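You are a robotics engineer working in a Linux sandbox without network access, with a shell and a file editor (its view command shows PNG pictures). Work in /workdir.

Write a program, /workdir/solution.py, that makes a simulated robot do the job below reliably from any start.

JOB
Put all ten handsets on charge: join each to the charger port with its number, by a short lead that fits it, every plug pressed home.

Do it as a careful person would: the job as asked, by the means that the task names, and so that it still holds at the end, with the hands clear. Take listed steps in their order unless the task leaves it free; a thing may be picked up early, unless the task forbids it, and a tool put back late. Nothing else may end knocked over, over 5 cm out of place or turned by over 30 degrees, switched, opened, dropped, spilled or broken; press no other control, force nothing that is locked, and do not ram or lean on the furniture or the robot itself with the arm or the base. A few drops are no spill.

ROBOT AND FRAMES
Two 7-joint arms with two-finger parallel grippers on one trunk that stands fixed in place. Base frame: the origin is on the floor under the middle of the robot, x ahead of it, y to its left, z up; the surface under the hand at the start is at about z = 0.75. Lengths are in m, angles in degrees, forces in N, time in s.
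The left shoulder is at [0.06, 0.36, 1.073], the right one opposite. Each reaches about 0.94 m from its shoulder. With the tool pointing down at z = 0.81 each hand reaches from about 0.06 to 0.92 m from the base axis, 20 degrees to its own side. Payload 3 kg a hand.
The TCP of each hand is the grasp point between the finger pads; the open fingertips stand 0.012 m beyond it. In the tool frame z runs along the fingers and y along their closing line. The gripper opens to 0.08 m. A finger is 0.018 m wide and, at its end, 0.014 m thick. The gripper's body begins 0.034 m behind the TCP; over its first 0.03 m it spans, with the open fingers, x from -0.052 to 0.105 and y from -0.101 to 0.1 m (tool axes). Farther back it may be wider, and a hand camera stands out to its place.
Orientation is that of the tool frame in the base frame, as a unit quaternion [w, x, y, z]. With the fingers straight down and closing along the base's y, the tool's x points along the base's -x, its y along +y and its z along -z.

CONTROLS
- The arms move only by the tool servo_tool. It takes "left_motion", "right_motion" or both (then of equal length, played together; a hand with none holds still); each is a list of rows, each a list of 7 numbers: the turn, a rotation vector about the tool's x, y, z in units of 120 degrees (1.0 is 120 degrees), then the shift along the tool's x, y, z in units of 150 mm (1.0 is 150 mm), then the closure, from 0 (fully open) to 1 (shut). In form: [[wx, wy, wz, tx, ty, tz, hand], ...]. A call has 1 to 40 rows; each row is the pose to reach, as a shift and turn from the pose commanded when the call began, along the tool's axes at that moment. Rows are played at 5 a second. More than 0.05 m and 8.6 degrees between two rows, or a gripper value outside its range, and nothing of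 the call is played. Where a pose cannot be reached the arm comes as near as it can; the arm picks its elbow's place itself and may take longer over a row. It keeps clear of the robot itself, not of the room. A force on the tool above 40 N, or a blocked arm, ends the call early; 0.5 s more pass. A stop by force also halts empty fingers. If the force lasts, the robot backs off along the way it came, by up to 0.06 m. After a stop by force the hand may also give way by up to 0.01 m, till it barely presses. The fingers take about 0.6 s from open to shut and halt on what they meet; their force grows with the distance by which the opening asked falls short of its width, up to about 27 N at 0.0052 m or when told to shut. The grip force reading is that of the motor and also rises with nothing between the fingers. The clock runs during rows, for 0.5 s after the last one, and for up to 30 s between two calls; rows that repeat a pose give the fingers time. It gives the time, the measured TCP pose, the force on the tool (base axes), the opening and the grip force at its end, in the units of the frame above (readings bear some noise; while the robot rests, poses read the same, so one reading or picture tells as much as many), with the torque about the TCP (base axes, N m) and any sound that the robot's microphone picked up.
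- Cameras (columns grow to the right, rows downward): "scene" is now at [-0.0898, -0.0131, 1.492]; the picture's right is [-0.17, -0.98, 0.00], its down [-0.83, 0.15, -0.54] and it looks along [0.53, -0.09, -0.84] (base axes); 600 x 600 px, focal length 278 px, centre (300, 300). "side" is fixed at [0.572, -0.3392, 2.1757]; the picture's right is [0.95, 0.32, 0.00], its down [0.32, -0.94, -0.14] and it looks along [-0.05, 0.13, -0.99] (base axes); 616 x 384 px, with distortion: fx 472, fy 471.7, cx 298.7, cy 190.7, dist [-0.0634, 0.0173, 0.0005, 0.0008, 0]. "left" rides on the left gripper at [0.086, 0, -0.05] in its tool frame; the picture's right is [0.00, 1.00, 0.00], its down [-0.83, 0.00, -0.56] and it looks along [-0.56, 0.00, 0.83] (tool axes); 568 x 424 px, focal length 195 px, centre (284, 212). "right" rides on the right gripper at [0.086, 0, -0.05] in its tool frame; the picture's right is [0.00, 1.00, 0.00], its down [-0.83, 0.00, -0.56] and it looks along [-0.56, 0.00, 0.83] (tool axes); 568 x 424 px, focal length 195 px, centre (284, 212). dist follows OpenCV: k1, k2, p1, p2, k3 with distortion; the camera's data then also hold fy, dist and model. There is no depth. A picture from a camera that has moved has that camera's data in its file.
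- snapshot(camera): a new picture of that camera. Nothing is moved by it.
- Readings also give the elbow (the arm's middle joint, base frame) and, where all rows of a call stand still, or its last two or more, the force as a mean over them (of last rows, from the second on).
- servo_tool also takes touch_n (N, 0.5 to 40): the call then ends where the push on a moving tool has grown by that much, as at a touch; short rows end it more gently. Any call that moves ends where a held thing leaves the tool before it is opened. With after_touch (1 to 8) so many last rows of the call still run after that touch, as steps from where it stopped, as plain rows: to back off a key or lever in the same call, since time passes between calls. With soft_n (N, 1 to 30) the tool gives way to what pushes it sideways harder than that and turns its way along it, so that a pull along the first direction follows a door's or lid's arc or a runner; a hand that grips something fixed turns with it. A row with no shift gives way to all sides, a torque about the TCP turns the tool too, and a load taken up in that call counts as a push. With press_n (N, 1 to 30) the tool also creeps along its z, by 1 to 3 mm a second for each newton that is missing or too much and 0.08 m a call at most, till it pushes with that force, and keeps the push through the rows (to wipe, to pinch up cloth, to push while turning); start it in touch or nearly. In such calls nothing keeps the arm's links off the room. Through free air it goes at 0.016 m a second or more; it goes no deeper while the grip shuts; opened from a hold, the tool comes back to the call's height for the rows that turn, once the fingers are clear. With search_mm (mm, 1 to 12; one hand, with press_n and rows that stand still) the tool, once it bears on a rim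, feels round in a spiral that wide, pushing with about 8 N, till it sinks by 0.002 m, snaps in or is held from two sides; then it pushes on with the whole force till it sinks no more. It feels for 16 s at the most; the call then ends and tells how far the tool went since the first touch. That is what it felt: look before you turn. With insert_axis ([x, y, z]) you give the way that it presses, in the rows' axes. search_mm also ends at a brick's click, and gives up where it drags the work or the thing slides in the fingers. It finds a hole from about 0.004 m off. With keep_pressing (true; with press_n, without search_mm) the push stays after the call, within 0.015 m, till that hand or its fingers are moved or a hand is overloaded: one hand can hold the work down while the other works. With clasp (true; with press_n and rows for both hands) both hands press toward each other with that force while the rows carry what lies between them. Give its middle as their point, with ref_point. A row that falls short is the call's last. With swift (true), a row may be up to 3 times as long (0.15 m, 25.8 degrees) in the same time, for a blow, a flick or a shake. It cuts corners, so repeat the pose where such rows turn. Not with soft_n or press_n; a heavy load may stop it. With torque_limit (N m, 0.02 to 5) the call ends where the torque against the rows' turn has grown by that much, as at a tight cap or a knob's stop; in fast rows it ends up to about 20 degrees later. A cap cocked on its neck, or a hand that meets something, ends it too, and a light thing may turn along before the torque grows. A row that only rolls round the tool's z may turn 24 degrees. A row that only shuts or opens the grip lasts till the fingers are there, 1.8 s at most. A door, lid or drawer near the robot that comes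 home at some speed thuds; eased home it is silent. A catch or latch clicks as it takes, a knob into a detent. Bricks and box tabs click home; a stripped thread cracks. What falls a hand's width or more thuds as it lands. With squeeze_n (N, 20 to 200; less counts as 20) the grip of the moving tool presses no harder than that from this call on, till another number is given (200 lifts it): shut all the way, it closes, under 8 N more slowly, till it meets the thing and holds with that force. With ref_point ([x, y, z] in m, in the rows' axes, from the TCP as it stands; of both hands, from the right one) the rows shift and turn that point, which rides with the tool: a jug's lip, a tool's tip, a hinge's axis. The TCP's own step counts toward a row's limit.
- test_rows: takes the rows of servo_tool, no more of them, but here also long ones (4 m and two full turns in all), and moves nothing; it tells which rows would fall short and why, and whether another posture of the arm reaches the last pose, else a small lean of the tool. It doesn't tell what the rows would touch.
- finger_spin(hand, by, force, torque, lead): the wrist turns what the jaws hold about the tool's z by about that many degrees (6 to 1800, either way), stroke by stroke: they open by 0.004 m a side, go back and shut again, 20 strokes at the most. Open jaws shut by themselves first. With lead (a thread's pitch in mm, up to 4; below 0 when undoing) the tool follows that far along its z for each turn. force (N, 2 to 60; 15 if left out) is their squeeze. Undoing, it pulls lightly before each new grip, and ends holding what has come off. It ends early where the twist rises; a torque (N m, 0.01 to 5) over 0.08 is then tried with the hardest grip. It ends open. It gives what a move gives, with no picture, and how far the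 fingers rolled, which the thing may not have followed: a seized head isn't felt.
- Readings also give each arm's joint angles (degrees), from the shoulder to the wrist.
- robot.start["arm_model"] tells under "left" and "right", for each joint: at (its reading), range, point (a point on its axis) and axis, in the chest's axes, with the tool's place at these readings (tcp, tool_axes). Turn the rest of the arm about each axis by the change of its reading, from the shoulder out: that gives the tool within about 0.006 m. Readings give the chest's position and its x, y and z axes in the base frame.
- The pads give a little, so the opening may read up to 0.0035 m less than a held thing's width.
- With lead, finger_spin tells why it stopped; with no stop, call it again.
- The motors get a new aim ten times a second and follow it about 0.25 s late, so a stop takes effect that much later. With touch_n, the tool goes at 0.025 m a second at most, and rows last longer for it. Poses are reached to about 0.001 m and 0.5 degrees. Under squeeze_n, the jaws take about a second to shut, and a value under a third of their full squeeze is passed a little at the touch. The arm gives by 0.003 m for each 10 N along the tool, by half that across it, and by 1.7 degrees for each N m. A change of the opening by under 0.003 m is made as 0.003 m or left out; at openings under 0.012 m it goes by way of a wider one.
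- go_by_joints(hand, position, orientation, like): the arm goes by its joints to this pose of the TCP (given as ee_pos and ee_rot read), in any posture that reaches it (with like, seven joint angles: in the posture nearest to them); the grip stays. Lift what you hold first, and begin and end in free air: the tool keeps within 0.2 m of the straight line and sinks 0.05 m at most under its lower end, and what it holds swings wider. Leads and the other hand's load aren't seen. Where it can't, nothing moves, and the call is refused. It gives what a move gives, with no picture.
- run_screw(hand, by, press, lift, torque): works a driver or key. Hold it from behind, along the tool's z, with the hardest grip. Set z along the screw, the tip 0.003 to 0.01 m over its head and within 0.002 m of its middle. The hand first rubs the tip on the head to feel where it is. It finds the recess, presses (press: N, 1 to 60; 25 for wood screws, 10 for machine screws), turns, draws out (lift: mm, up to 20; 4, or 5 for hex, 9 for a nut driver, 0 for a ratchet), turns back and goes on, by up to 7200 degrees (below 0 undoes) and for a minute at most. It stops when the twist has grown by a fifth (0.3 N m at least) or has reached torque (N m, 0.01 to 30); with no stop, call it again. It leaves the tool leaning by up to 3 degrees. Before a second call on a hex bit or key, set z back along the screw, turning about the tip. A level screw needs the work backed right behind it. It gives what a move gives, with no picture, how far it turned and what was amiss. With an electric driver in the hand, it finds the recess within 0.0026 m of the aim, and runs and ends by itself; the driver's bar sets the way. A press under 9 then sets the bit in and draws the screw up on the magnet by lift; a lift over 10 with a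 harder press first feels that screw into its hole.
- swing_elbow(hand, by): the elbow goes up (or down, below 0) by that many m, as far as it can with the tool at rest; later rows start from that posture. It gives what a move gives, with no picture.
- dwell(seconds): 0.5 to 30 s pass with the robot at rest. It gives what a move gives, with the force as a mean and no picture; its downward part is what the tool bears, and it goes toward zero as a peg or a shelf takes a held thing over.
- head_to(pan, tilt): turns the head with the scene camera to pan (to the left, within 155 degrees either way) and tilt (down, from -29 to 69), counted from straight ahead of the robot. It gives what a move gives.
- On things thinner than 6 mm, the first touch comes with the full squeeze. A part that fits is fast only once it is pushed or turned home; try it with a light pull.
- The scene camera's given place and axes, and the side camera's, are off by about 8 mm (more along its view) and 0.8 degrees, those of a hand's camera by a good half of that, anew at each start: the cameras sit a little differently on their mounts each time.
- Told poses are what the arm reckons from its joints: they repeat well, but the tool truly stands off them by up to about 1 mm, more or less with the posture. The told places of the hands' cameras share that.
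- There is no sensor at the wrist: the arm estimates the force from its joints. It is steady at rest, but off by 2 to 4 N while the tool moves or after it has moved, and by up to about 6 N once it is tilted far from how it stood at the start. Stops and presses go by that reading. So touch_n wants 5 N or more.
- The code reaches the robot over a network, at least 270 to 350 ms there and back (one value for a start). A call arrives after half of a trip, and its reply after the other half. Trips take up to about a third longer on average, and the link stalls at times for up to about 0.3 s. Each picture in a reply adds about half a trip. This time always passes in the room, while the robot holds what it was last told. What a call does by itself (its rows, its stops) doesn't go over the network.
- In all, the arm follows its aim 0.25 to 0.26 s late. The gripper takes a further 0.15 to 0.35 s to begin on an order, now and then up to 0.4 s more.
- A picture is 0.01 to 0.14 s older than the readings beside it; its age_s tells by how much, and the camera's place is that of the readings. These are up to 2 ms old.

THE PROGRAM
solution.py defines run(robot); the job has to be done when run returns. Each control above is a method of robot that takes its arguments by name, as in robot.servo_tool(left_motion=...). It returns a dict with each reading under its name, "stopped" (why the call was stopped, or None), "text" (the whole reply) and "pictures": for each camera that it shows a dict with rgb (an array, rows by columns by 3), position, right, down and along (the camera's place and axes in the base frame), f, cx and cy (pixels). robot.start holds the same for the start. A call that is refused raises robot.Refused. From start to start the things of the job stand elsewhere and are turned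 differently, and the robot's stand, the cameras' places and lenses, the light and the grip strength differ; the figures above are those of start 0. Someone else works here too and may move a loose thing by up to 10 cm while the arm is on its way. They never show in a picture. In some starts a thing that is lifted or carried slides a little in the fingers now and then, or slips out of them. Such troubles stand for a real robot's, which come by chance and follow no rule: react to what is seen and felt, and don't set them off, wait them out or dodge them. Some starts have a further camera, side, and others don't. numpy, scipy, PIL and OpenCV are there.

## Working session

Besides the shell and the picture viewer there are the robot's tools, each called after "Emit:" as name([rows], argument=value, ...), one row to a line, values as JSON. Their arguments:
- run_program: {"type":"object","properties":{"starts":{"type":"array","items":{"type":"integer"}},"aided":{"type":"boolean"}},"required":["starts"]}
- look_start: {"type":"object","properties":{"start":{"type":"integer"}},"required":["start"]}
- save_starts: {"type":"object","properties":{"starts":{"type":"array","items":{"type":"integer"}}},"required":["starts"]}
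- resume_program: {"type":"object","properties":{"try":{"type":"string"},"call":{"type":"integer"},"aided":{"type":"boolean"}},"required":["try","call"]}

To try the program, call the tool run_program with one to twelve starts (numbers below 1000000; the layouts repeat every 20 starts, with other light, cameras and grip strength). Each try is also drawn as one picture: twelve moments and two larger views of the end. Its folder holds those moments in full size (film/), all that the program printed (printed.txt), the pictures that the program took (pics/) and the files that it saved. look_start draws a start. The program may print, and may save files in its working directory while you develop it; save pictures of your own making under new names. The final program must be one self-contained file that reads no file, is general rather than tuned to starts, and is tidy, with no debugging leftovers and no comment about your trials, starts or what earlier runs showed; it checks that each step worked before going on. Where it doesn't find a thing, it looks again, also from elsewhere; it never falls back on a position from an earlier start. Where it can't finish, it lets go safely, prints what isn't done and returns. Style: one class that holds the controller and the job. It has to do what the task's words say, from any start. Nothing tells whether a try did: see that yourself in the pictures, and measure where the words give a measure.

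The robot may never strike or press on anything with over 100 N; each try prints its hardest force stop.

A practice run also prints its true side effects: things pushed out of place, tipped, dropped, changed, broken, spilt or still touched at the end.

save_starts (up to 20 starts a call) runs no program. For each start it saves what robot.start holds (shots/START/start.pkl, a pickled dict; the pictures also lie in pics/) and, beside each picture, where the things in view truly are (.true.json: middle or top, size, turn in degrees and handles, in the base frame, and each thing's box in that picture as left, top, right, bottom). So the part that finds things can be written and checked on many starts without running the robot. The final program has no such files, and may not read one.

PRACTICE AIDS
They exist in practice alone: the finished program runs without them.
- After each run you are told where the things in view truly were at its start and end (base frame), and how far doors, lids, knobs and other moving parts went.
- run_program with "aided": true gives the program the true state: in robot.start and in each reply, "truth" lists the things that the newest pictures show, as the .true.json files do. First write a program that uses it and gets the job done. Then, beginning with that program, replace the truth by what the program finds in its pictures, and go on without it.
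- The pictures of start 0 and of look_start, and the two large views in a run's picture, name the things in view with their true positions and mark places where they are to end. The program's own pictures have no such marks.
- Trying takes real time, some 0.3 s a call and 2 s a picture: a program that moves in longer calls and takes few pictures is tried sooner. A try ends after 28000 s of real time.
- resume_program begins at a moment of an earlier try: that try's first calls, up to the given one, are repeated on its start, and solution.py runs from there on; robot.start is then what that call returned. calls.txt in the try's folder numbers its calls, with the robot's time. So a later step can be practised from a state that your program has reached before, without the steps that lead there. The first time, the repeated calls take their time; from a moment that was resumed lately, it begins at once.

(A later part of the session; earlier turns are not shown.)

```bash
cd /workdir; for s in 10 13; do echo == $s; dev/lg.sh 026_start$s 80; grep VERDICT runs/026_start$s/log.txt | tail -1; done
```

```text
== 10
26 wide [<slot 9>]
41 pick [right <b wide 0.86 (0.549,0.161) 294 c45> w152 w074 [800.7+]
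68 pick [left <b black 0.85 (0.340,-0.121) 87 c43> w120 w122 [898.4+]
91 wide [<slot 10>]
97 pick [right <w wide 0.79 (0.289,0.108) 257 c45> w152 w073 [802.2+]
125 pick [left <w white 0.79 (0.328,-0.169) 88 c44> w109 w112 [927.8+]
148 wide [<slot 7>]
163 fetch [<b wide 0.84 (0.282,-0.372) 61 c11> right]
168 !!! look_closely the left hand fell short of its aim
172 wide [<slot 7>]
179 fetch [<b wide 0.81 (0.282,-0.373) 61 c11> right]
184 !!! look_closely the left hand fell short of its aim
188 wide [<slot 7>]
195 fetch [<b wide 0.82 (0.458,-0.418) 79 c45> right]
212 pick [right <b wide 0.90 (0.299,-0.035) 236 c22> w152 w073 [805.6+]
237 pick [left <b black 0.82 (0.317,-0.074) 90 c43> w101 w101 [896.7+]
259 wide [<slot 8>]
265 fetch [<w wide 0.80 (0.311,-0.307) 82 c45> right]
286 pick [right <w wide 0.86 (0.304,-0.031) 250 c45> w152 w072 [803.7+]
311 pick [left <w white 0.79 (0.313,-0.114) 90 c42> w109 w111 [927.7+]
332 wide [<slot 5>]
336 fetch [<b wide edge 0.86 (0.370,-0.106) 87 c41> right]
349 fetch [<b black 0.84 (0.309,-0.039) 295 c21> right]
371 fetch [<b wide 0.83 (0.360,0.113) 28 c21> right]
388 fetch [<b wide 0.86 (0.366,-0.071) 11 c20> right]
407 pick [right <b wide 0.90 (0.302,-0.059) 245 c45> w151 w073 [805.2+]
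432 pick [left <b black 0.80 (0.316,-0.006) 71 c29> w101 w103 [898.5+]
454 wide [<slot 6>]
466 pick [right <w wide 0.87 (0.319,0.029) 257 c45> w152 w073 [800.9+]
494 pick [left <w white 0.80 (0.342,-0.017) 90 c44> w118 w111 [928.8+]
516 wide [<slot 2>]
522 fetch [<b wide 0.76 (0.587,-0.363) 91 c45> right]
533 fetch [<b black 0.62 (0.594,-0.461) 15 c23> right]
536 !!! look_closely the plug is not where it was seen
541 wide [<slot 2>]
548 fetch [<b black 0.66 (0.596,-0.460) 15 c23> right]
564 fetch [<b wide 0.79 (0.294,-0.304) 234 c7> right]
585 pick [right <b wide 0.89 (0.303,-0.037) 249 c45> w152 w073 [802.6+]
609 pick [left <b black 0.80 (0.330,0.078) 68 c13>
   #614  p=[0.3311, 0.0786, 0.7702] w=0.0204 F=[0.2, 0.3, 1.5] STOP  7 (left hand): the 
614 !!! pick stopped in row 7 (left hand): the force on the tool changed by as much 
623 pick [left <b black 0.81 (0.322,0.080) 79 c14> w101 w103 [901.1 -8,-0,-3] [R900.0] [900.6 -5,3,-4] [R895.5+]
653 wide [<slot 4>]
663 fetch [<w wide 0.78 (0.457,0.125) 285 c45> right]
679 pick [right <w wide 0.88 (0.303,-0.058) 266 c45> w152 w073 [803.2+]
704 pick [left <w white 0.83 (0.322,0.078) 98 c44> w117 w120 [928.2+]
725 wide [<slot 3>]
737 fetch [<w wide 0.82 (0.598,0.076) 265 c45> right]
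753 pick [right <w wide 0.86 (0.305,-0.036) 267 c45> w152 w072 [803.8+]
778 pick [left <w white 0.76 (0.332,0.105) 92 c44> w120 w121 [926.6+]
800 wide [<slot 1>]
814 fetch [<w wide 0.72 (0.507,-0.449) 124 c45> right]
825 fetch [<w wide 0.87 (0.373,-0.440) 91 c45> right]
840 pick [right <w wide 0.79 (0.306,0.016) 265 c24> w166 w072 [805.2+]
864 lay_out [<slot 1> <w white 0.82 (0.263,0.133) 179 c43>]
882 pick [left <w white 0.83 (0.292,0.058) 152 c42> w112 w112 [926.6+]
< VERDICT 2w:790/2 2r:884/1 3w:790/1 3n:914/0 4w:789/0 4n:914/0 5w:790/1 5r:884/1 10w:789/0 10n:914/1
== 13
27 wide [<slot 9>]
36 fetch [<b wide 0.81 (0.385,-0.456) 120 c45> left]
   #46  p=[0.5256, -0.4834, 1.0602] w=0.0323 F=[-1.1, 0.8, -0.6]  heard: thud, thud
51 pick [left <b wide 0.71 (0.386,-0.274) 111 c11> w150 w071 [799.1+]
80 pick [left <b black edge 0.84 (0.420,-0.248) 110 c31> w071 w071 [895.1+]
102 wide [<slot 10>]
105 fetch [<w white edge 0.67 (0.345,0.052) 119 c17> left]
111 !!! look_closely the plug is not where it was seen
116 wide [<slot 10>]
123 fetch [<w wide 0.87 (0.665,-0.463) 81 c45> left]
137 pick [left <w wide 0.85 (0.407,-0.091) 69 c22> w153 w071 [800.7+]
166 pick [left <w white 0.78 (0.418,-0.291) 105 c45> w061 w058 [927.7+]
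188 wide [<slot 7>]
200 fetch [<b wide 0.76 (0.628,0.042) 263 c45> right]
217 pick [right <b wide 0.85 (0.406,-0.165) 271 c45> w153 w071 [800.7+]
242 pick [left <b black 0.88 (0.439,-0.105) 90 c42> w119 w122 [896.7+]
265 wide [<slot 8>]
274 pick [right <w wide 0.82 (0.390,-0.034) 296 c16> w153 w071 [801.0+]
301 pick [left <w white 0.93 (0.431,-0.135) 90 c44> w109 w112 [925.8+]
324 wide [<slot 5>]
337 pick [right <b wide 0.82 (0.427,-0.564) 166 c40> w150 w071 [799.2+]
368 lay_anew [<slot 5> -0.090]
   #373  p=[0.4367, -0.0256, 1.1072] w=0.0082 F=[-0.9, 0.8, 0.7]  heard: pop [800.3+]
383 pick [left <b black 0.87 (0.412,-0.010) 151 c15> w102 w102 [904.3 2,5,-3] [R889.2] [885.7 4,-3,0] [890.3 5,-3,-1] [885.7 5,0,0] [892.4 5,-2,-0] [886.5 -2,-6,0]
426 !!! press_home the plug did not go home
427 set_down [right <slot 5>]
439 pick [left <b black edge 0.83 (0.444,-0.068) 25 c5> w071 w075 [893.9+]
462 wide [<slot 6>]
471 pick [right <w wide 0.89 (0.481,0.083) 291 c45> w150 w071 [799.6+]
498 pick [left <w white 0.92 (0.443,-0.058) 86 c43> w112 w112 [924.4+]
521 wide [<slot 2>]
527 fetch [<b wide 0.78 (0.563,-0.495) 78 c45> right]
542 pick [right <b wide 0.82 (0.398,-0.039) 243 c26> w153
   #549  p=[0.4162, -0.1422, 0.8943] w=0.0000 F=[0.9, 1.8, -0.1] STOP  7 (right hand): t
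549 !!! wide stopped in row 7 (right hand): the held thing left the tool; the comman
554 wide [<slot 2>]
558 pick [right <b wide 0.84 (0.413,-0.077) 252 c45> w150 w071 [800.8+]
583 pick [left <b black 0.90 (0.400,0.080) 96 c41> w102 w102 [895.8+]
605 wide [<slot 4>]
617 fetch [<w wide 0.72 (0.584,0.105) 273 c17> right]
633 pick [right <w wide 0.87 (0.401,-0.112) 255 c45> w150 w071 [803.1+]
658 pick [left <w white 0.91 (0.428,0.015) 92 c44> w119 w122 [923.6+]
680 wide [<slot 3>]
688 fetch [<w wide 0.91 (0.719,0.064) 250 c45> right]
705 pick [right <w wide 0.87 (0.400,-0.136) 248 c45> w153
   #712  p=[0.4155, -0.2816, 0.9352] w=0.0000 F=[-0.9, 0.2, -0.2] STOP  9 (right hand): 
712 !!! wide stopped in row 9 (right hand): the held thing left the tool; the comman
717 wide [<slot 3>]
721 fetch [<w wide 0.87 (0.433,-0.246) 279 c45> right]
740 pick [right <w wide 0.87 (0.404,-0.168) 278 c21> w153 w071 [802.7+]
765 pick [left <w white 0.92 (0.427,0.050) 87 c43> w109 w112 [925.3+]
787 wide [<slot 1>]
848 !!! choose_plug no loose white lead was found
853 wide [<slot 1>]
   #884  p=[0.748, 0.0177, 1.0468] w=0.0320 F=[-1.2, -0.2, 0.7] STOP  4 (left hand): the
884 !!! scan stopped in row 4 (left hand): the force on the tool passed its limit at
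890 wide [<slot 1>]
   #917  p=[0.7476, 0.0161, 0.9768] w=0.0320 F=[-3.5, 0.1, -0.9] STOP  5 (left hand): th
917 !!! scan stopped in row 5 (left hand): the force on the tool passed its limit at
922 wide [<slot 1>]
   #957  p=[0.7478, -0.5434, 1.0359] w=0.0320 F=[-2.6, 0.4, 2.4] STOP  5 (right hand): t
957 !!! scan stopped in row 5 (right hand): the force on the tool passed its limit a
962 wide [<slot 1>]
1008 !!! choose_plug no loose white lead was found
1013 wide [<slot 1>]
   #1052  p=[0.7478, -0.5447, 0.977] w=0.0320 F=[-0.6, 1.2, -0.4] STOP  5 (right hand): t
1052 !!! scan stopped in row 5 (right hand): the force on the tool passed its limit a
< VERDICT 3w:790/2 3n:914/0 4w:790/1 4n:914/0 5w:790/4 5r:884/0 8w:790/3 8n:914/0 9w:790/1 10w:790/0
```

```bash
cd /workdir; for s in 6 7; do echo == $s; dev/lg.sh 026_start$s 80; done
```

```text
== 6
26 wide [<slot 9>]
41 fetch [<b wide 0.87 (0.544,0.122) 289 c45> right]
57 pick [right <b wide 0.91 (0.311,-0.063) 297 c17> w152 w073 [801.2+]
82 pick [left <b black 0.87 (0.332,-0.122) 93 c42> w119 w121 [896.3+]
105 wide [<slot 10>]
109 pick [right <w wide 0.87 (0.317,0.017) 302 c45> w152
   #116  p=[0.3153, -0.0779, 0.8812] w=0.0000 F=[0.7, 0.6, -0.6] STOP  7 (right hand): t
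116 !!! wide stopped in row 7 (right hand): the held thing left the tool; the comman
121 wide [<slot 10>]
125 pick [right <w wide 0.90 (0.316,-0.012) 310 c16> w152 w073 [801.5+]
150 pick [left <w white 0.85 (0.341,-0.145) 90 c44> w117 w110 [927.3+]
172 wide [<slot 7>]
187 fetch [<b wide 0.86 (0.315,-0.339) 80 c45> right]
208 pick [right <b wide 0.90 (0.302,-0.064) 250 c25> w152 w073 [806.0 -4,-1,-4] [R801.8+]
235 pick [left <b black 0.83 (0.309,-0.080) 93 c24> w101 w101 [897.8+]
257 wide [<slot 8>]
266 fetch [<w wide 0.88 (0.328,0.097) 288 c45> right]
280 pick [right <w wide 0.92 (0.336,-0.082) 303 c45> w152 w073 [801.2+]
305 pick [left <w white 0.84 (0.330,-0.086) 92 c44> w121 w121 [926.0+]
326 wide [<slot 5>]
333 fetch [<b wide 0.87 (0.460,-0.405) 66 c45> right]
350 pick [right <b wide 0.92 (0.297,-0.038) 237 c22> w152 w073 [806.4 -1,0,-6] [R803.8+]
377 pick [left <b black 0.85 (0.313,0.003) 91 c44> w101 w101 [898.7+]
399 wide [<slot 6>]
408 fetch [<w wide 0.84 (0.453,0.100) 282 c45> right]
424 pick [right <w wide 0.90 (0.306,-0.033) 270 c45> w152 w073 [801.5+]
449 pick [left <w white 0.86 (0.333,-0.018) 90 c44> w119 w121 [926.5+]
471 wide [<slot 2>]
480 fetch [<b wide 0.87 (0.624,-0.427) 67 c45> right]
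494 fetch [<b wide 0.64 (0.514,-0.459) 21 c3> right]
508 fetch [<b wide 0.80 (0.457,-0.468) 19 c45> right]
522 fetch [<b wide 0.78 (0.427,-0.478) 13 c45> right]
533 fetch [<b wide 0.76 (0.422,-0.485) 11 c45> right]
538 !!! look_closely the plug is not where it was seen
543 wide [<slot 2>]
553 fetch [<b wide 0.74 (0.422,-0.485) 10 c45> right]
568 fetch [<b wide 0.84 (0.415,-0.504) 357 c45> right]
573 !!! look_closely the plug is not where it was seen
578 wide [<slot 2>]
585 fetch [<b wide 0.81 (0.416,-0.504) 357 c45> right]
600 fetch [<b wide 0.75 (0.411,-0.506) 350 c45> right]
611 fetch [<b black 0.79 (0.425,-0.535) 3 c45> right]
622 fetch [<b wide 0.81 (0.409,-0.496) 354 c45> right]
627 !!! look_closely the plug is not where it was seen
632 wide [<slot 2>]
639 fetch [<b wide edge 0.88 (0.404,-0.528) 0 c45> right]
654 fetch [<b wide 0.81 (0.408,-0.497) 353 c45> right]
669 fetch [<b wide 0.63 (0.401,-0.502) 340 c45> right]
== 7
26 wide [<slot 9>]
41 fetch [<b wide 0.85 (0.539,0.101) 288 c45> right]
57 pick [right <b wide 0.89 (0.307,-0.062) 281 c23> w152
68 !!! hand_over the plug was not taken over
71 set_down [right <slot 9>]
80 wide [<slot 9>]
84 fetch [<b black 0.69 (0.305,0.203) 78 c45> right]
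107 fetch [<b black 0.83 (0.297,-0.064) 239 c45> right]
137 fetch [<b wide 0.86 (0.304,-0.402) 59 c19> right]
156 pick [right <b wide 0.89 (0.300,-0.035) 242 c23> w150 w073 [799.8+]
181 pick [left <b black 0.85 (0.309,-0.157) 91 c25> w099 w101 [895.6+]
204 wide [<slot 10>]
208 pick [right <w wide 0.78 (0.280,0.014) 220 c27> w150 w070 [801.0+]
233 pick [left <w white 0.85 (0.341,-0.179) 75 c45> w108 w110 [926.1+]
256 wide [<slot 7>]
263 fetch [<b black edge 0.72 (0.306,-0.310) 245 c7> right]
   #270  p=[0.3133, -0.2967, 0.8373] w=0.0348 F=[-2.7, 0.0, -0.1]  heard: pop
286 fetch [<b black edge 0.89 (0.306,-0.138) 43 c30> right]
308 pick [right <b wide 0.85 (0.305,0.019) 221 c45>
314 !!! pick the plug does not lie squarely in the fingers
319 wide [<slot 7>]
323 pick [right <b wide 0.80 (0.302,0.025) 214 c45>
329 !!! pick the plug does not lie squarely in the fingers
334 wide [<slot 7>]
338 pick [right <b wide 0.77 (0.299,0.031) 206 c5>
344 !!! pick the plug does not lie squarely in the fingers
349 wide [<slot 7>]
356 fetch [<b wide 0.83 (0.449,-0.397) 90 c45> right]
372 pick [right <b wide 0.90 (0.300,-0.036) 245 c45> w152 w070 [806.5+]
397 pick [left <b black 0.85 (0.312,-0.072) 88 c44> w099 w101 [894.6+]
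419 wide [<slot 8>]
428 fetch [<w wide 0.78 (0.283,0.081) 278 c45> right]
443 fetch [<w wide 0.90 (0.329,-0.065) 293 c45> right]
462 pick [right <w wide 0.91 (0.307,-0.039) 279 c22> w152 w073 [802.1+]
487 pick [left <w white 0.88 (0.319,-0.071) 97 c45> w110 w112 [927.8 1,3,-3] [R924.2+]
511 wide [<slot 5>]
515 pick [right <b wide 0.70 (0.355,0.023) 171 c45>
521 !!! pick the plug does not lie squarely in the fingers
526 wide [<slot 5>]
530 fetch [<b black edge 0.81 (0.302,-0.217) 195 c45> right]
552 fetch [<b wide 0.74 (0.367,-0.248) 41 c45> right]
574 fetch [<b wide 0.89 (0.610,-0.333) 63 c45> right]
585 fetch [<b wide 0.82 (0.363,-0.339) 90 c4> right]
605 pick [right <b wide 0.89 (0.313,-0.041) 342 c45> w152 w073 [799.9+]
631 pick [left <b black 0.83 (0.337,-0.054) 173 c37> w099 w099 [903.9 5,2,-3] [R901.4] [902.2 -2,-5,0] [901.9 7,2,-3] [R900.8] [897.0 6,-2,0] [901.8 4,-0,-2] [R900.9] [894.2 -3,-6,0]
678 !!! press_home the plug did not go home
679 set_down [right <slot 5>]
698 lay_anew [<slot 5> -0.090]
   #703  p=[0.3381, 0.0249, 1.1073] w=0.0079 F=[-2.5, -0.1, -2.7]  heard: pop [797.8+]
713 lay_out [<slot 5> <b black 0.81 (0.359,-0.080) 286 c3>]
```

View /workdir/runs/026_start10/film.png

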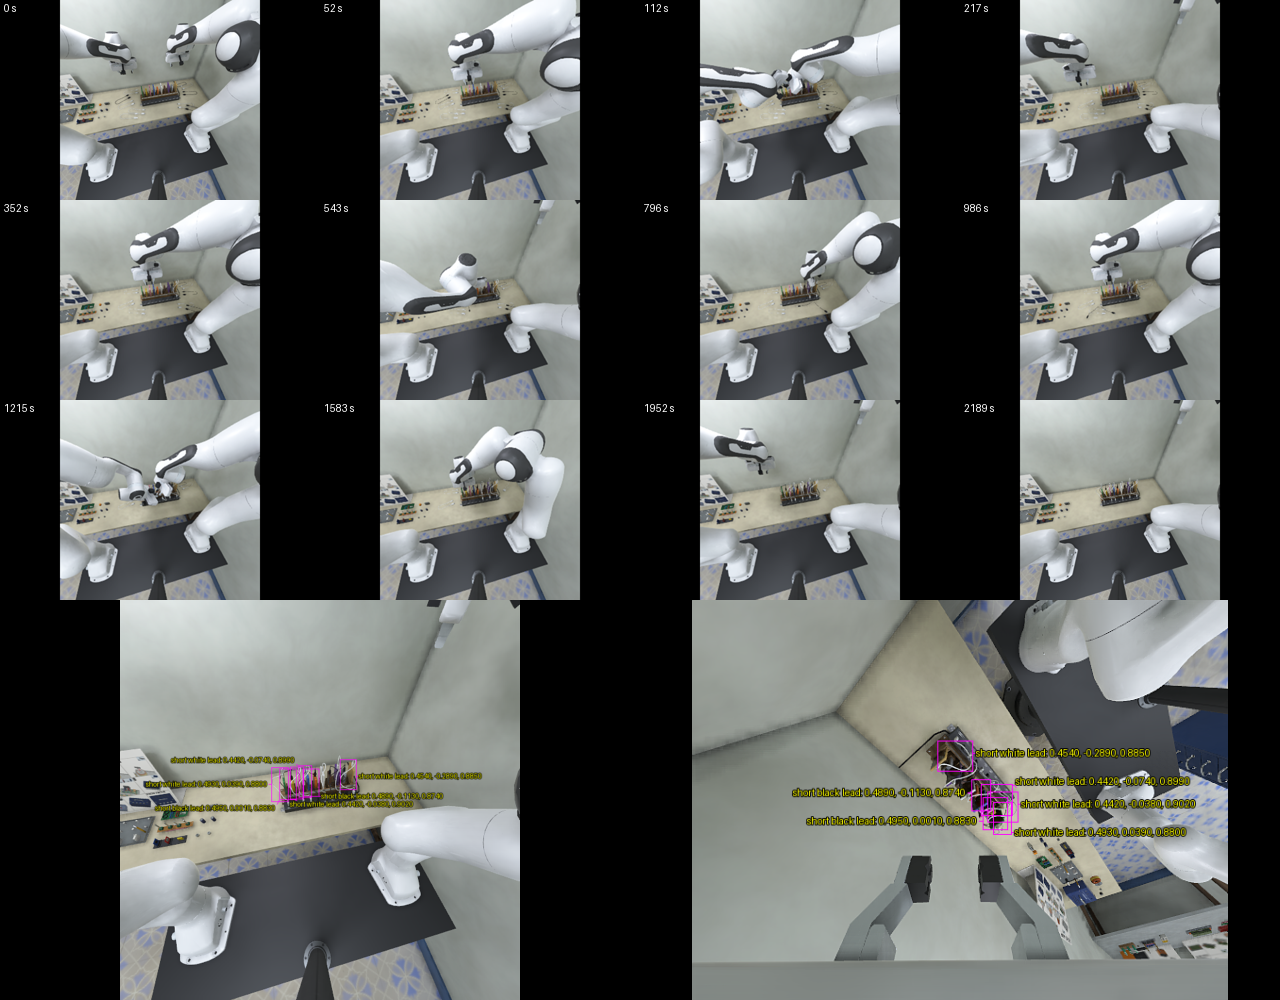

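```bash
cd /workdir; cat tmp/x3.py; sed -n '/^#36 /,/^#51 /p' runs/026_start13/log.txt | sed 's/ r=[0-9]*//' | cut -c1-230; python3 tmp/x3.py 026_start13 27 52
```

```text
exec(open('/workdir/dev/off.py').read())
# x3.py run lo hi [tags] : plan views with detections
run=sys.argv[1]; lo,hi=int(sys.argv[2]),int(sys.argv[3]); tag=sys.argv[4] if len(sys.argv)>4 else 'scan'
s=int(run.split('start')[1])%20; ims=[]
for v in views(run,tag):
    if not lo<=v.n<=hi: continue
    j=job(v,s); e=j.local(v.p)
    low,high=(max(FRONT-0.02,e[0]-0.2),e[1]-0.27),(min(BACK,max(FRONT-0.02,e[0]-0.2)+0.28),e[1]+0.27)
    P=j.plugs_in(v,low,high,shapes_of(COLOURS))
    if P: im=draw(P[0].plan,P,1.0)
    else:
        c=np.array([j.place(a,b,0) for a in (low[0],high[0]) for b in (low[1],high[1])]); im=plan_view(v,c.min(0),c.max(0),0.754,0.001).rgb
    cv2.putText(im,'%d v%.2f'%(v.n,e[1]),(4,16),0,0.55,(255,255,0),2); ims.append(im)
tile(ims[:15],3)
#36 t=67.0 snaps camer=right 
<<<< scan [<w white 0.85 (0.4137,-0.3587) 89 c45> <b black 0.83 (0.4225,-0.4368) 120 c45> <b wide 0.81 (0.3857,-0.4564) 120 c45> <w wide 0.79 (0.3712,-0.3580) 90 c45> <b wide 0.78 (0.5632,-0.4945) 78 c45> <b black edge 0.73 (0.602
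<<< choose_plug <b wide 0.81 (0.3857,-0.4564) 120 c45> [None None]
>>> fetch [<b wide 0.81 (0.3857,-0.4564) 120 c45> left]
>>>> look_closely [right <b wide 0.81 (0.3857,-0.4564) 120 c45> <>]
#37 t=76.8 servo right=19 | p=[0.4243, -0.5236, 1.0597] w=0.0326 F=[0.5, 1.1, 0.0] q=[8, -29, -30, 146, -16, 61, -127] 
#38 t=78.6 go_by hand=right | p=[0.4244, -0.5235, 1.0598] w=0.0326 F=[-0.5, 1.0, 1.9] q=[-21, -25, -3, 146, -1, 59, -139] 
#39 t=80.6 servo right=5 | p=[0.4239, -0.5242, 0.838] w=0.0326 F=[-0.1, -0.4, 1.0] q=[-18, 5, -6, 156, 1, 19, -141] 
#40 t=80.6 snaps camer=right 
<<<< look_closely <b wide 0.66 (0.3910,-0.4680) 120 c45> [None None]
#41 t=84.1 servo right=4 | p=[0.4234, -0.5282, 0.7831] w=0.0167 F=[-0.6, 0.9, 1.2] q=[-20, 16, -3, 154, 5, 10, -144] 
#42 t=86.3 servo touch=14 right=7 | p=[0.4247, -0.527, 0.7635] w=0.0167 F=[-0.7, -0.2, 2.1] q=[-21, 20, -2, 153, 5, 7, -144] 
#43 t=87.8 servo right=1 | p=[0.4247, -0.527, 0.7636] w=0.0014 F=[-0.7, -0.1, 2.1] q=[-21, 20, -2, 153, 5, 7, -144] 
#44 t=90.4 servo right=9 | p=[0.415, -0.3479, 0.7983] w=0.0014 F=[0.4, -0.6, 0.7] q=[1, 9, 0, 163, -1, 9, -113] 
#45 t=91.8 servo right=1 | p=[0.4151, -0.348, 0.7984] w=0.0163 F=[0.3, -0.3, 0.8] q=[1, 9, 1, 163, -1, 9, -113] 
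>>>> scan [right front]
#46 t=97.2 servo right=22 | p=[0.5256, -0.4834, 1.0602] w=0.0323 F=[-1.1, 0.8, -0.6] q=[-17, 1, 4, 116, -4, 82, -12]  heard: thud, thud
#47 t=98.6 servo right=3 | p=[0.5237, -0.4836, 0.9343] w=0.0323 F=[-0.9, 0.5, 0.9] q=[-17, 10, 3, 125, -6, 65, -10] 
#48 t=98.6 snaps camer=right 
<<<< scan [<b black edge 0.79 (0.6030,-0.5041) 77 c45> <b wide 0.78 (0.5633,-0.4947) 77 c45>] [None None]
>>> choose_plug [black -1]
>>>> scan [front 0]
#49 t=104.3 servo right=12 | p=[0.4961, -0.105, 1.0594] w=0.0323 F=[-0.9, 0.3, -0.6] q=[5, 4, 23, 113, 8, 81, 25] 
#50 t=105.7 servo right=3 | p=[0.4949, -0.1044, 0.9436] w=0.0323 F=[-0.4, 0.3, 1.9] q=[3, 13, 26, 121, 4, 65, 26] 
#51 t=105.7 snaps camer=right 
```

View /workdir/tmp/m.png

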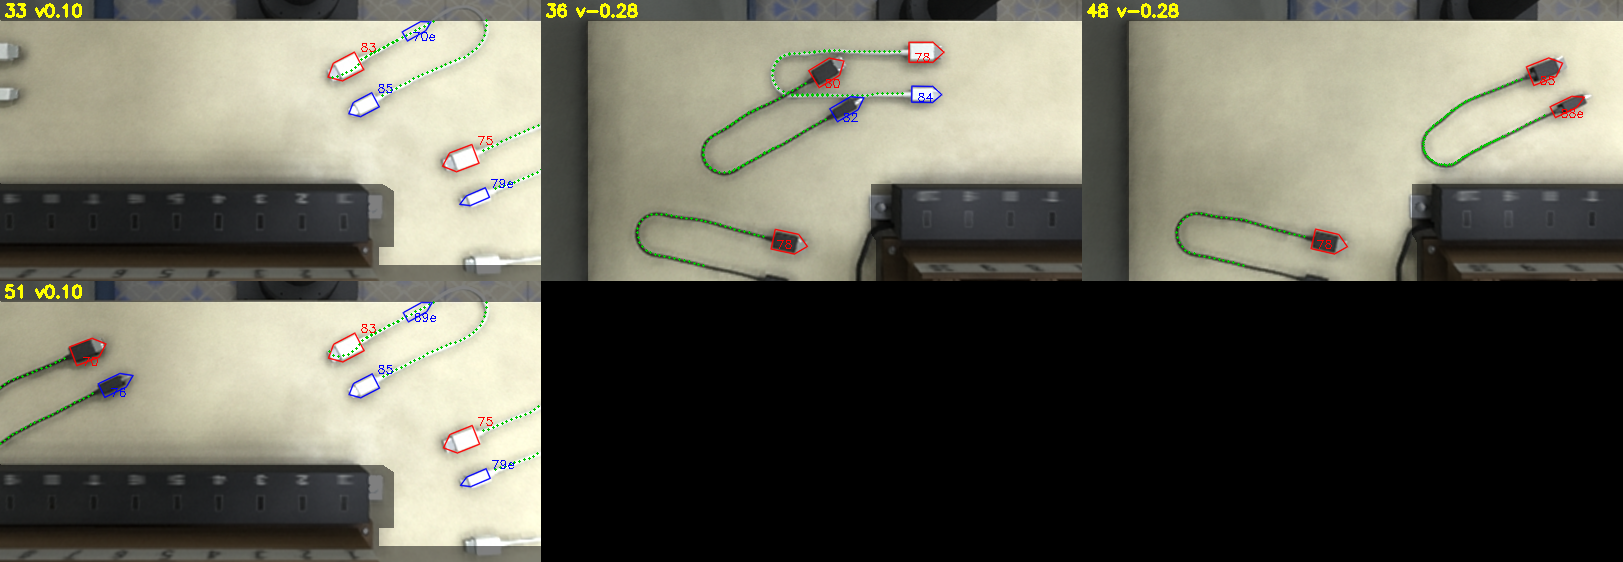

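```bash
cd /workdir; ls; wc -l src/*.py dev/*.py; cat src/a_head.py
```

```text
__pycache__
dev
pics
runs
shots
solution.py
src
start0
tmp
   194 src/a_head.py
   264 src/b_vision.py
    69 src/c_kin.py
   236 src/d_ctl.py
   567 src/e_job.py
     4 src/z_run.py
    90 dev/base.py
    18 dev/cam.py
    71 dev/dbg.py
    24 dev/e1.py
    28 dev/e2.py
    15 dev/e3.py
    20 dev/e4.py
     7 dev/e5.py
    30 dev/e6.py
    13 dev/e7.py
    60 dev/e8.py
    13 dev/ed.py
    17 dev/ins.py
    13 dev/j1.py
    14 dev/j2.py
    22 dev/j3.py
    39 dev/j4.py
    29 dev/kin.py
    19 dev/mont.py
    46 dev/off.py
    25 dev/s1.py
    20 dev/s2.py
     4 dev/show.py
    43 dev/x1.py
    15 dev/x2.py
  2029 total
"""Put ten handsets on charge, each joined to the charger port with its number.

A lead is fetched to the clear strip in front of the charger. Each of its plugs is then picked up by one
hand, passed to the other so that it points along the fingers, and pressed home. Lengths are in m.
"""
import re
from contextlib import suppress
from itertools import takewhile
from types import SimpleNamespace as Thing

import cv2
import numpy as np
from scipy.optimize import least_squares
from scipy.spatial.transform import Rotation

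HANDS = ('left', 'right')
OTHER = {'left': 'right', 'right': 'left'}
SIDE = {'left': 1, 'right': -1}
X, Y, Z = np.eye(3)

TABLE = 0.75                    # height of the table top
COUNT, PITCH = 10, 0.038        # ports and rack slots, both numbered from the left
PORT_Z = 0.779                  # height of the charger's top
SOCKET_BACK = 0.077             # the handsets' sockets lie this far behind the ports
SOCKET_Z = {'white': 0.902, 'black': 0.874}     # by the colour of the lead that fits
HOLES = {'wide': (0.0125, 0.005), 'white': (0.009, 0.004), 'black': (0.0036, 0.0036)}     # along x and y

# Plugs: length, width and thickness of the body, then of the metal tip.
PLUGS = {'wide': (0.024, 0.016, 0.008, 0.009, 0.012, 0.0045),
         'white': (0.021, 0.012, 0.0065, 0.007, 0.0083, 0.0025),
         'black': (0.024, 0.011, 0.008, 0.009, 0.003, 0.003)}

# Degrees by which a plug may have slipped round between the pads, and twisted, in the order that they are tried.
ATTEMPTS = {'wide': ((0, 0), (8, 0), (-6, 0), (0, 0), (16, 0), (4, 0)),
            'white': ((0, 0), (-8, 0), (8, 0), (-16, 0), (16, 0), (0, 12), (0, -12)),
            'black': ((0, 0), (-8, 0), (8, 0), (-16, 0), (16, 0), (-24, 0))}

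COLOURS = ('white', 'black')
CABLE_STEP = 0.005

# The bench as seen from the middle of the row of ports (x back, y left, z from the floor), and boxes on it.
FRONT, BACK, RIGHT, LEFT = -0.191, 0.268, -0.505, 0.48
STATION = np.array([[[-0.028, -0.216, 0], [0.022, 0.216, PORT_Z]],          # charger
                    [[0.025, -0.211, 0], [0.13, 0.211, 0.757]],             # rack's foot
                    [[0.03, -0.195, 0], [0.13, 0.195, 0.812]],              # rack
                    [[0.04, -0.18, 0], [0.114, 0.18, 0.904]]])              # handsets
WALLS = np.array([[[BACK, -2, 0], [2, 2, 3]], [[-2, -2, 0], [2, RIGHT, 3]], [[FRONT, LEFT + 0.04, 0], [2, 2, 0.95]]])
STANDING_PLUGS = np.array([[[-0.01, -0.178, 0], [0.01, 0.178, 0.815]], [[0.068, -0.178, 0], [0.086, 0.178, 0.935]]])
# Zones of the bench: the hand that looks, its camera's place and lean, and two corners.
ZONES = {'front': ('right', (-0.1, 0.1, 1.02), -20, (FRONT, -0.15), (-0.02, 0.36)),
         'left front': ('left', (-0.07, 0.28, 1.01), -20, (FRONT, 0.1), (0.11, LEFT)),
         'right front': ('right', (-0.07, -0.28, 1.01), -20, (FRONT, RIGHT), (0.11, -0.1)),
         'left back': ('left', (0.1, 0.28, 1.0), 0, (0.04, 0.05), (BACK, LEFT)),
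         'right back': ('right', (0.1, -0.28, 1.0), 0, (0.04, RIGHT), (BACK, -0.05))}
STRIP = -0.115                  # the middle of the clear strip before the charger
HIGH = 1.06                     # an empty hand passes over everything at this height
CARRY = 1.09                    # a lead hangs clear of the table from this height

OPEN, PINCH = 0.08, 0.032
PORT_LEAN = 20                  # over a port, the wrist leans away from the rack by so many degrees
GRIP_AHEAD = 0.002              # a plug is picked up with the pads' middle this far ahead of its body
HAND_BOXES = np.array([[[-0.03, -0.102, -0.092], [0.03, 0.102, -0.034]],    # body, in the tool frame
                       [[-0.052, -0.03, -0.09], [-0.03, 0.03, -0.045]],     # its back
                       [[0.03, -0.02, -0.085], [0.11, 0.02, -0.04]],        # camera
                       [[-0.05, -0.05, -0.33], [0.05, 0.05, -0.092]]])      # wrist
CAMERA_AT = np.array([0.086, 0.0, -0.05])       # a hand's camera, in its tool frame
MOUNT_SPREAD = np.array([0.005, 0.005, 0.008, 0.008, 0.008, 0.008])     # how far it may be off, in m and radians
PADS_AT = np.array([[-0.0046, -0.0476, 0.0048], [-0.0046, 0.0476, 0.0048]])     # the open fingers' dark pads


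# ---------------------------------------------------------------- geometry

def unit(v):
    v = np.asarray(v, float)
    return v / np.linalg.norm(v)


def wound(degrees, middle=0):
    """The same angle, within half a turn of middle."""
    return (degrees - middle + 180) % 360 - 180 + middle


def heading(degrees):
    return np.array([np.cos(np.radians(degrees)), np.sin(np.radians(degrees)), 0.0])


def frame(z, x):
    """The tool orientation with the fingers along z and the camera's side toward x."""
    z = unit(z)
    x = unit(np.asarray(x, float) - z * np.dot(x, z))
    return np.column_stack([x, np.cross(z, x), z])


def angle_between(R, S):
    return np.degrees(np.arccos(np.clip((np.trace(R.T @ S) - 1) / 2, -1, 1)))


def grid(*axes):
    return np.stack(np.meshgrid(*axes, indexing='ij'), -1).reshape(-1, len(axes))


def tool(yaw, lean=0.0):
    """Fingers down with the camera's side toward the heading yaw; lean tips the wrist toward that side."""
    side = heading(yaw)
    return frame(-Z * np.cos(np.radians(lean)) - side * np.sin(np.radians(lean)), side)


def camera_pose(eye, yaw, lean):
    R = tool(yaw, lean)
    return np.asarray(eye, float) - R @ CAMERA_AT, R


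def pinch_pose(point, yaw, lean):
    """The pose with the fingertips just over the table on both sides of a point."""
    R = tool(yaw, lean)
    p = np.r_[point[:2], 0] - R[:, 2] * 0.008
    return at_height((p, R), TABLE + 0.0012 - 0.012 * R[2, 2] + 0.009 * abs(R[2, 0]))


def taking_way(pose, held):
    """The way of the hand that takes a plug over from one at this pose. It comes in with its camera's side
    foremost, so that the cable leaves it on that side. A wide plug is taken by its flats."""
    p, R = pose
    along, wide = R[:, 0], held.kind == 'wide'
    crosswise = wide and by_edges('wide', held.width)
    camera, aside = (-np.sign(R[0, 1]) * R[:, 1], 0.045) if crosswise else (R[:, 2], 0.02)
    lean = np.radians(PORT_LEAN * wide)
    S = frame(along * np.cos(lean) - camera * np.sin(lean), camera)
    take = p + R @ held.face - along * PLUGS[held.kind][0] / 2 - S[:, 2] * 0.012
    return [(take - along * 0.09 - camera * aside, S), (take - along * 0.012 - camera * aside, S, 0.025),
            (take - along * 0.012, S, 0.012), (take, S, 0.005)]


def wide_hold(deeper=0.0):
    """How a wide plug sits in the fingers that have taken it over."""
    along = X * np.sin(np.radians(PORT_LEAN)) + Z * np.cos(np.radians(PORT_LEAN))
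    return Thing(kind='wide', along=along, face=Z * 0.012 + along * (0.012 - deeper), width=PLUGS['wide'][2])


def upright(held, face, yaw, slip=0):
    """The pose that holds a plug tip down, with its face at this point and the camera toward yaw, if the plug has
    slipped round between the pads by so many degrees."""
    pads, turn = Z * 0.006, Rotation.from_rotvec(Y * np.radians(slip))
    R = tool(yaw, np.degrees(np.arctan2(held.along[0], held.along[2])) + slip)
    return face - R @ (pads + turn.apply(held.face - pads)), R


def holds(kind, opening):
    """Whether fingers at this opening can be holding the body of a plug of this kind."""
    _, width, thick, *_ = PLUGS[kind]
    return thick - 0.0016 < opening < np.hypot(width, thick) + 0.0004


def by_edges(kind, opening):
    """Whether fingers at this opening hold a plug by its narrow edges rather than by its flats."""
    _, width, thick, *_ = PLUGS[kind]
    return opening > (width + thick) / 2 - 0.0006


def pinch_at(point, yaw, half, side=0, skew=0, lean=0):
    """A grip on something of this half width that lies along yaw on the bench; side 180 has the camera behind."""
    askew = np.radians(abs(skew))
    reach = max(half + 0.0045, 0.0052 / np.cos(askew)) + 0.009 * np.tan(askew)
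    return Thing(pose=pinch_pose(point, yaw + side + skew, lean), opening=min(2 * reach, OPEN), side=side, lean=lean,
                 across=heading(yaw + 90), half=half)


def turned(pose, point, axis, degrees):
    turn = Rotation.from_rotvec(unit(axis) * np.radians(degrees)).as_matrix()
    return point + turn @ (pose[0] - point), turn @ pose[1]


def raised(pose, by):
    return pose[0] + Z * by, pose[1]


def at_height(pose, z):
    return raised(pose, z - pose[0][2])


def box_points(low, high, spacing=0.02):
    return grid(*[np.linspace(a, b, int((b - a) / spacing) + 2) for a, b in zip(low, high)])


def gap(points, boxes):
    """The least distance from the points to the boxes; below 0 where a point lies inside one."""
    beyond = np.maximum(boxes[:, None, 0] - points, points - boxes[:, None, 1])
    return (np.linalg.norm(np.maximum(beyond, 0), axis=2) + np.minimum(beyond.max(2), 0)).min(initial=1.0)


def hidden(eye, points, boxes):
    """Which points lie behind one of the boxes, as seen from eye."""
    ends = (boxes[:, :, None] - eye) / (points - eye + 1e-9)
    return (ends.min(1).max(2).clip(0) < ends.max(1).min(2).clip(max=1)).any(0)
```

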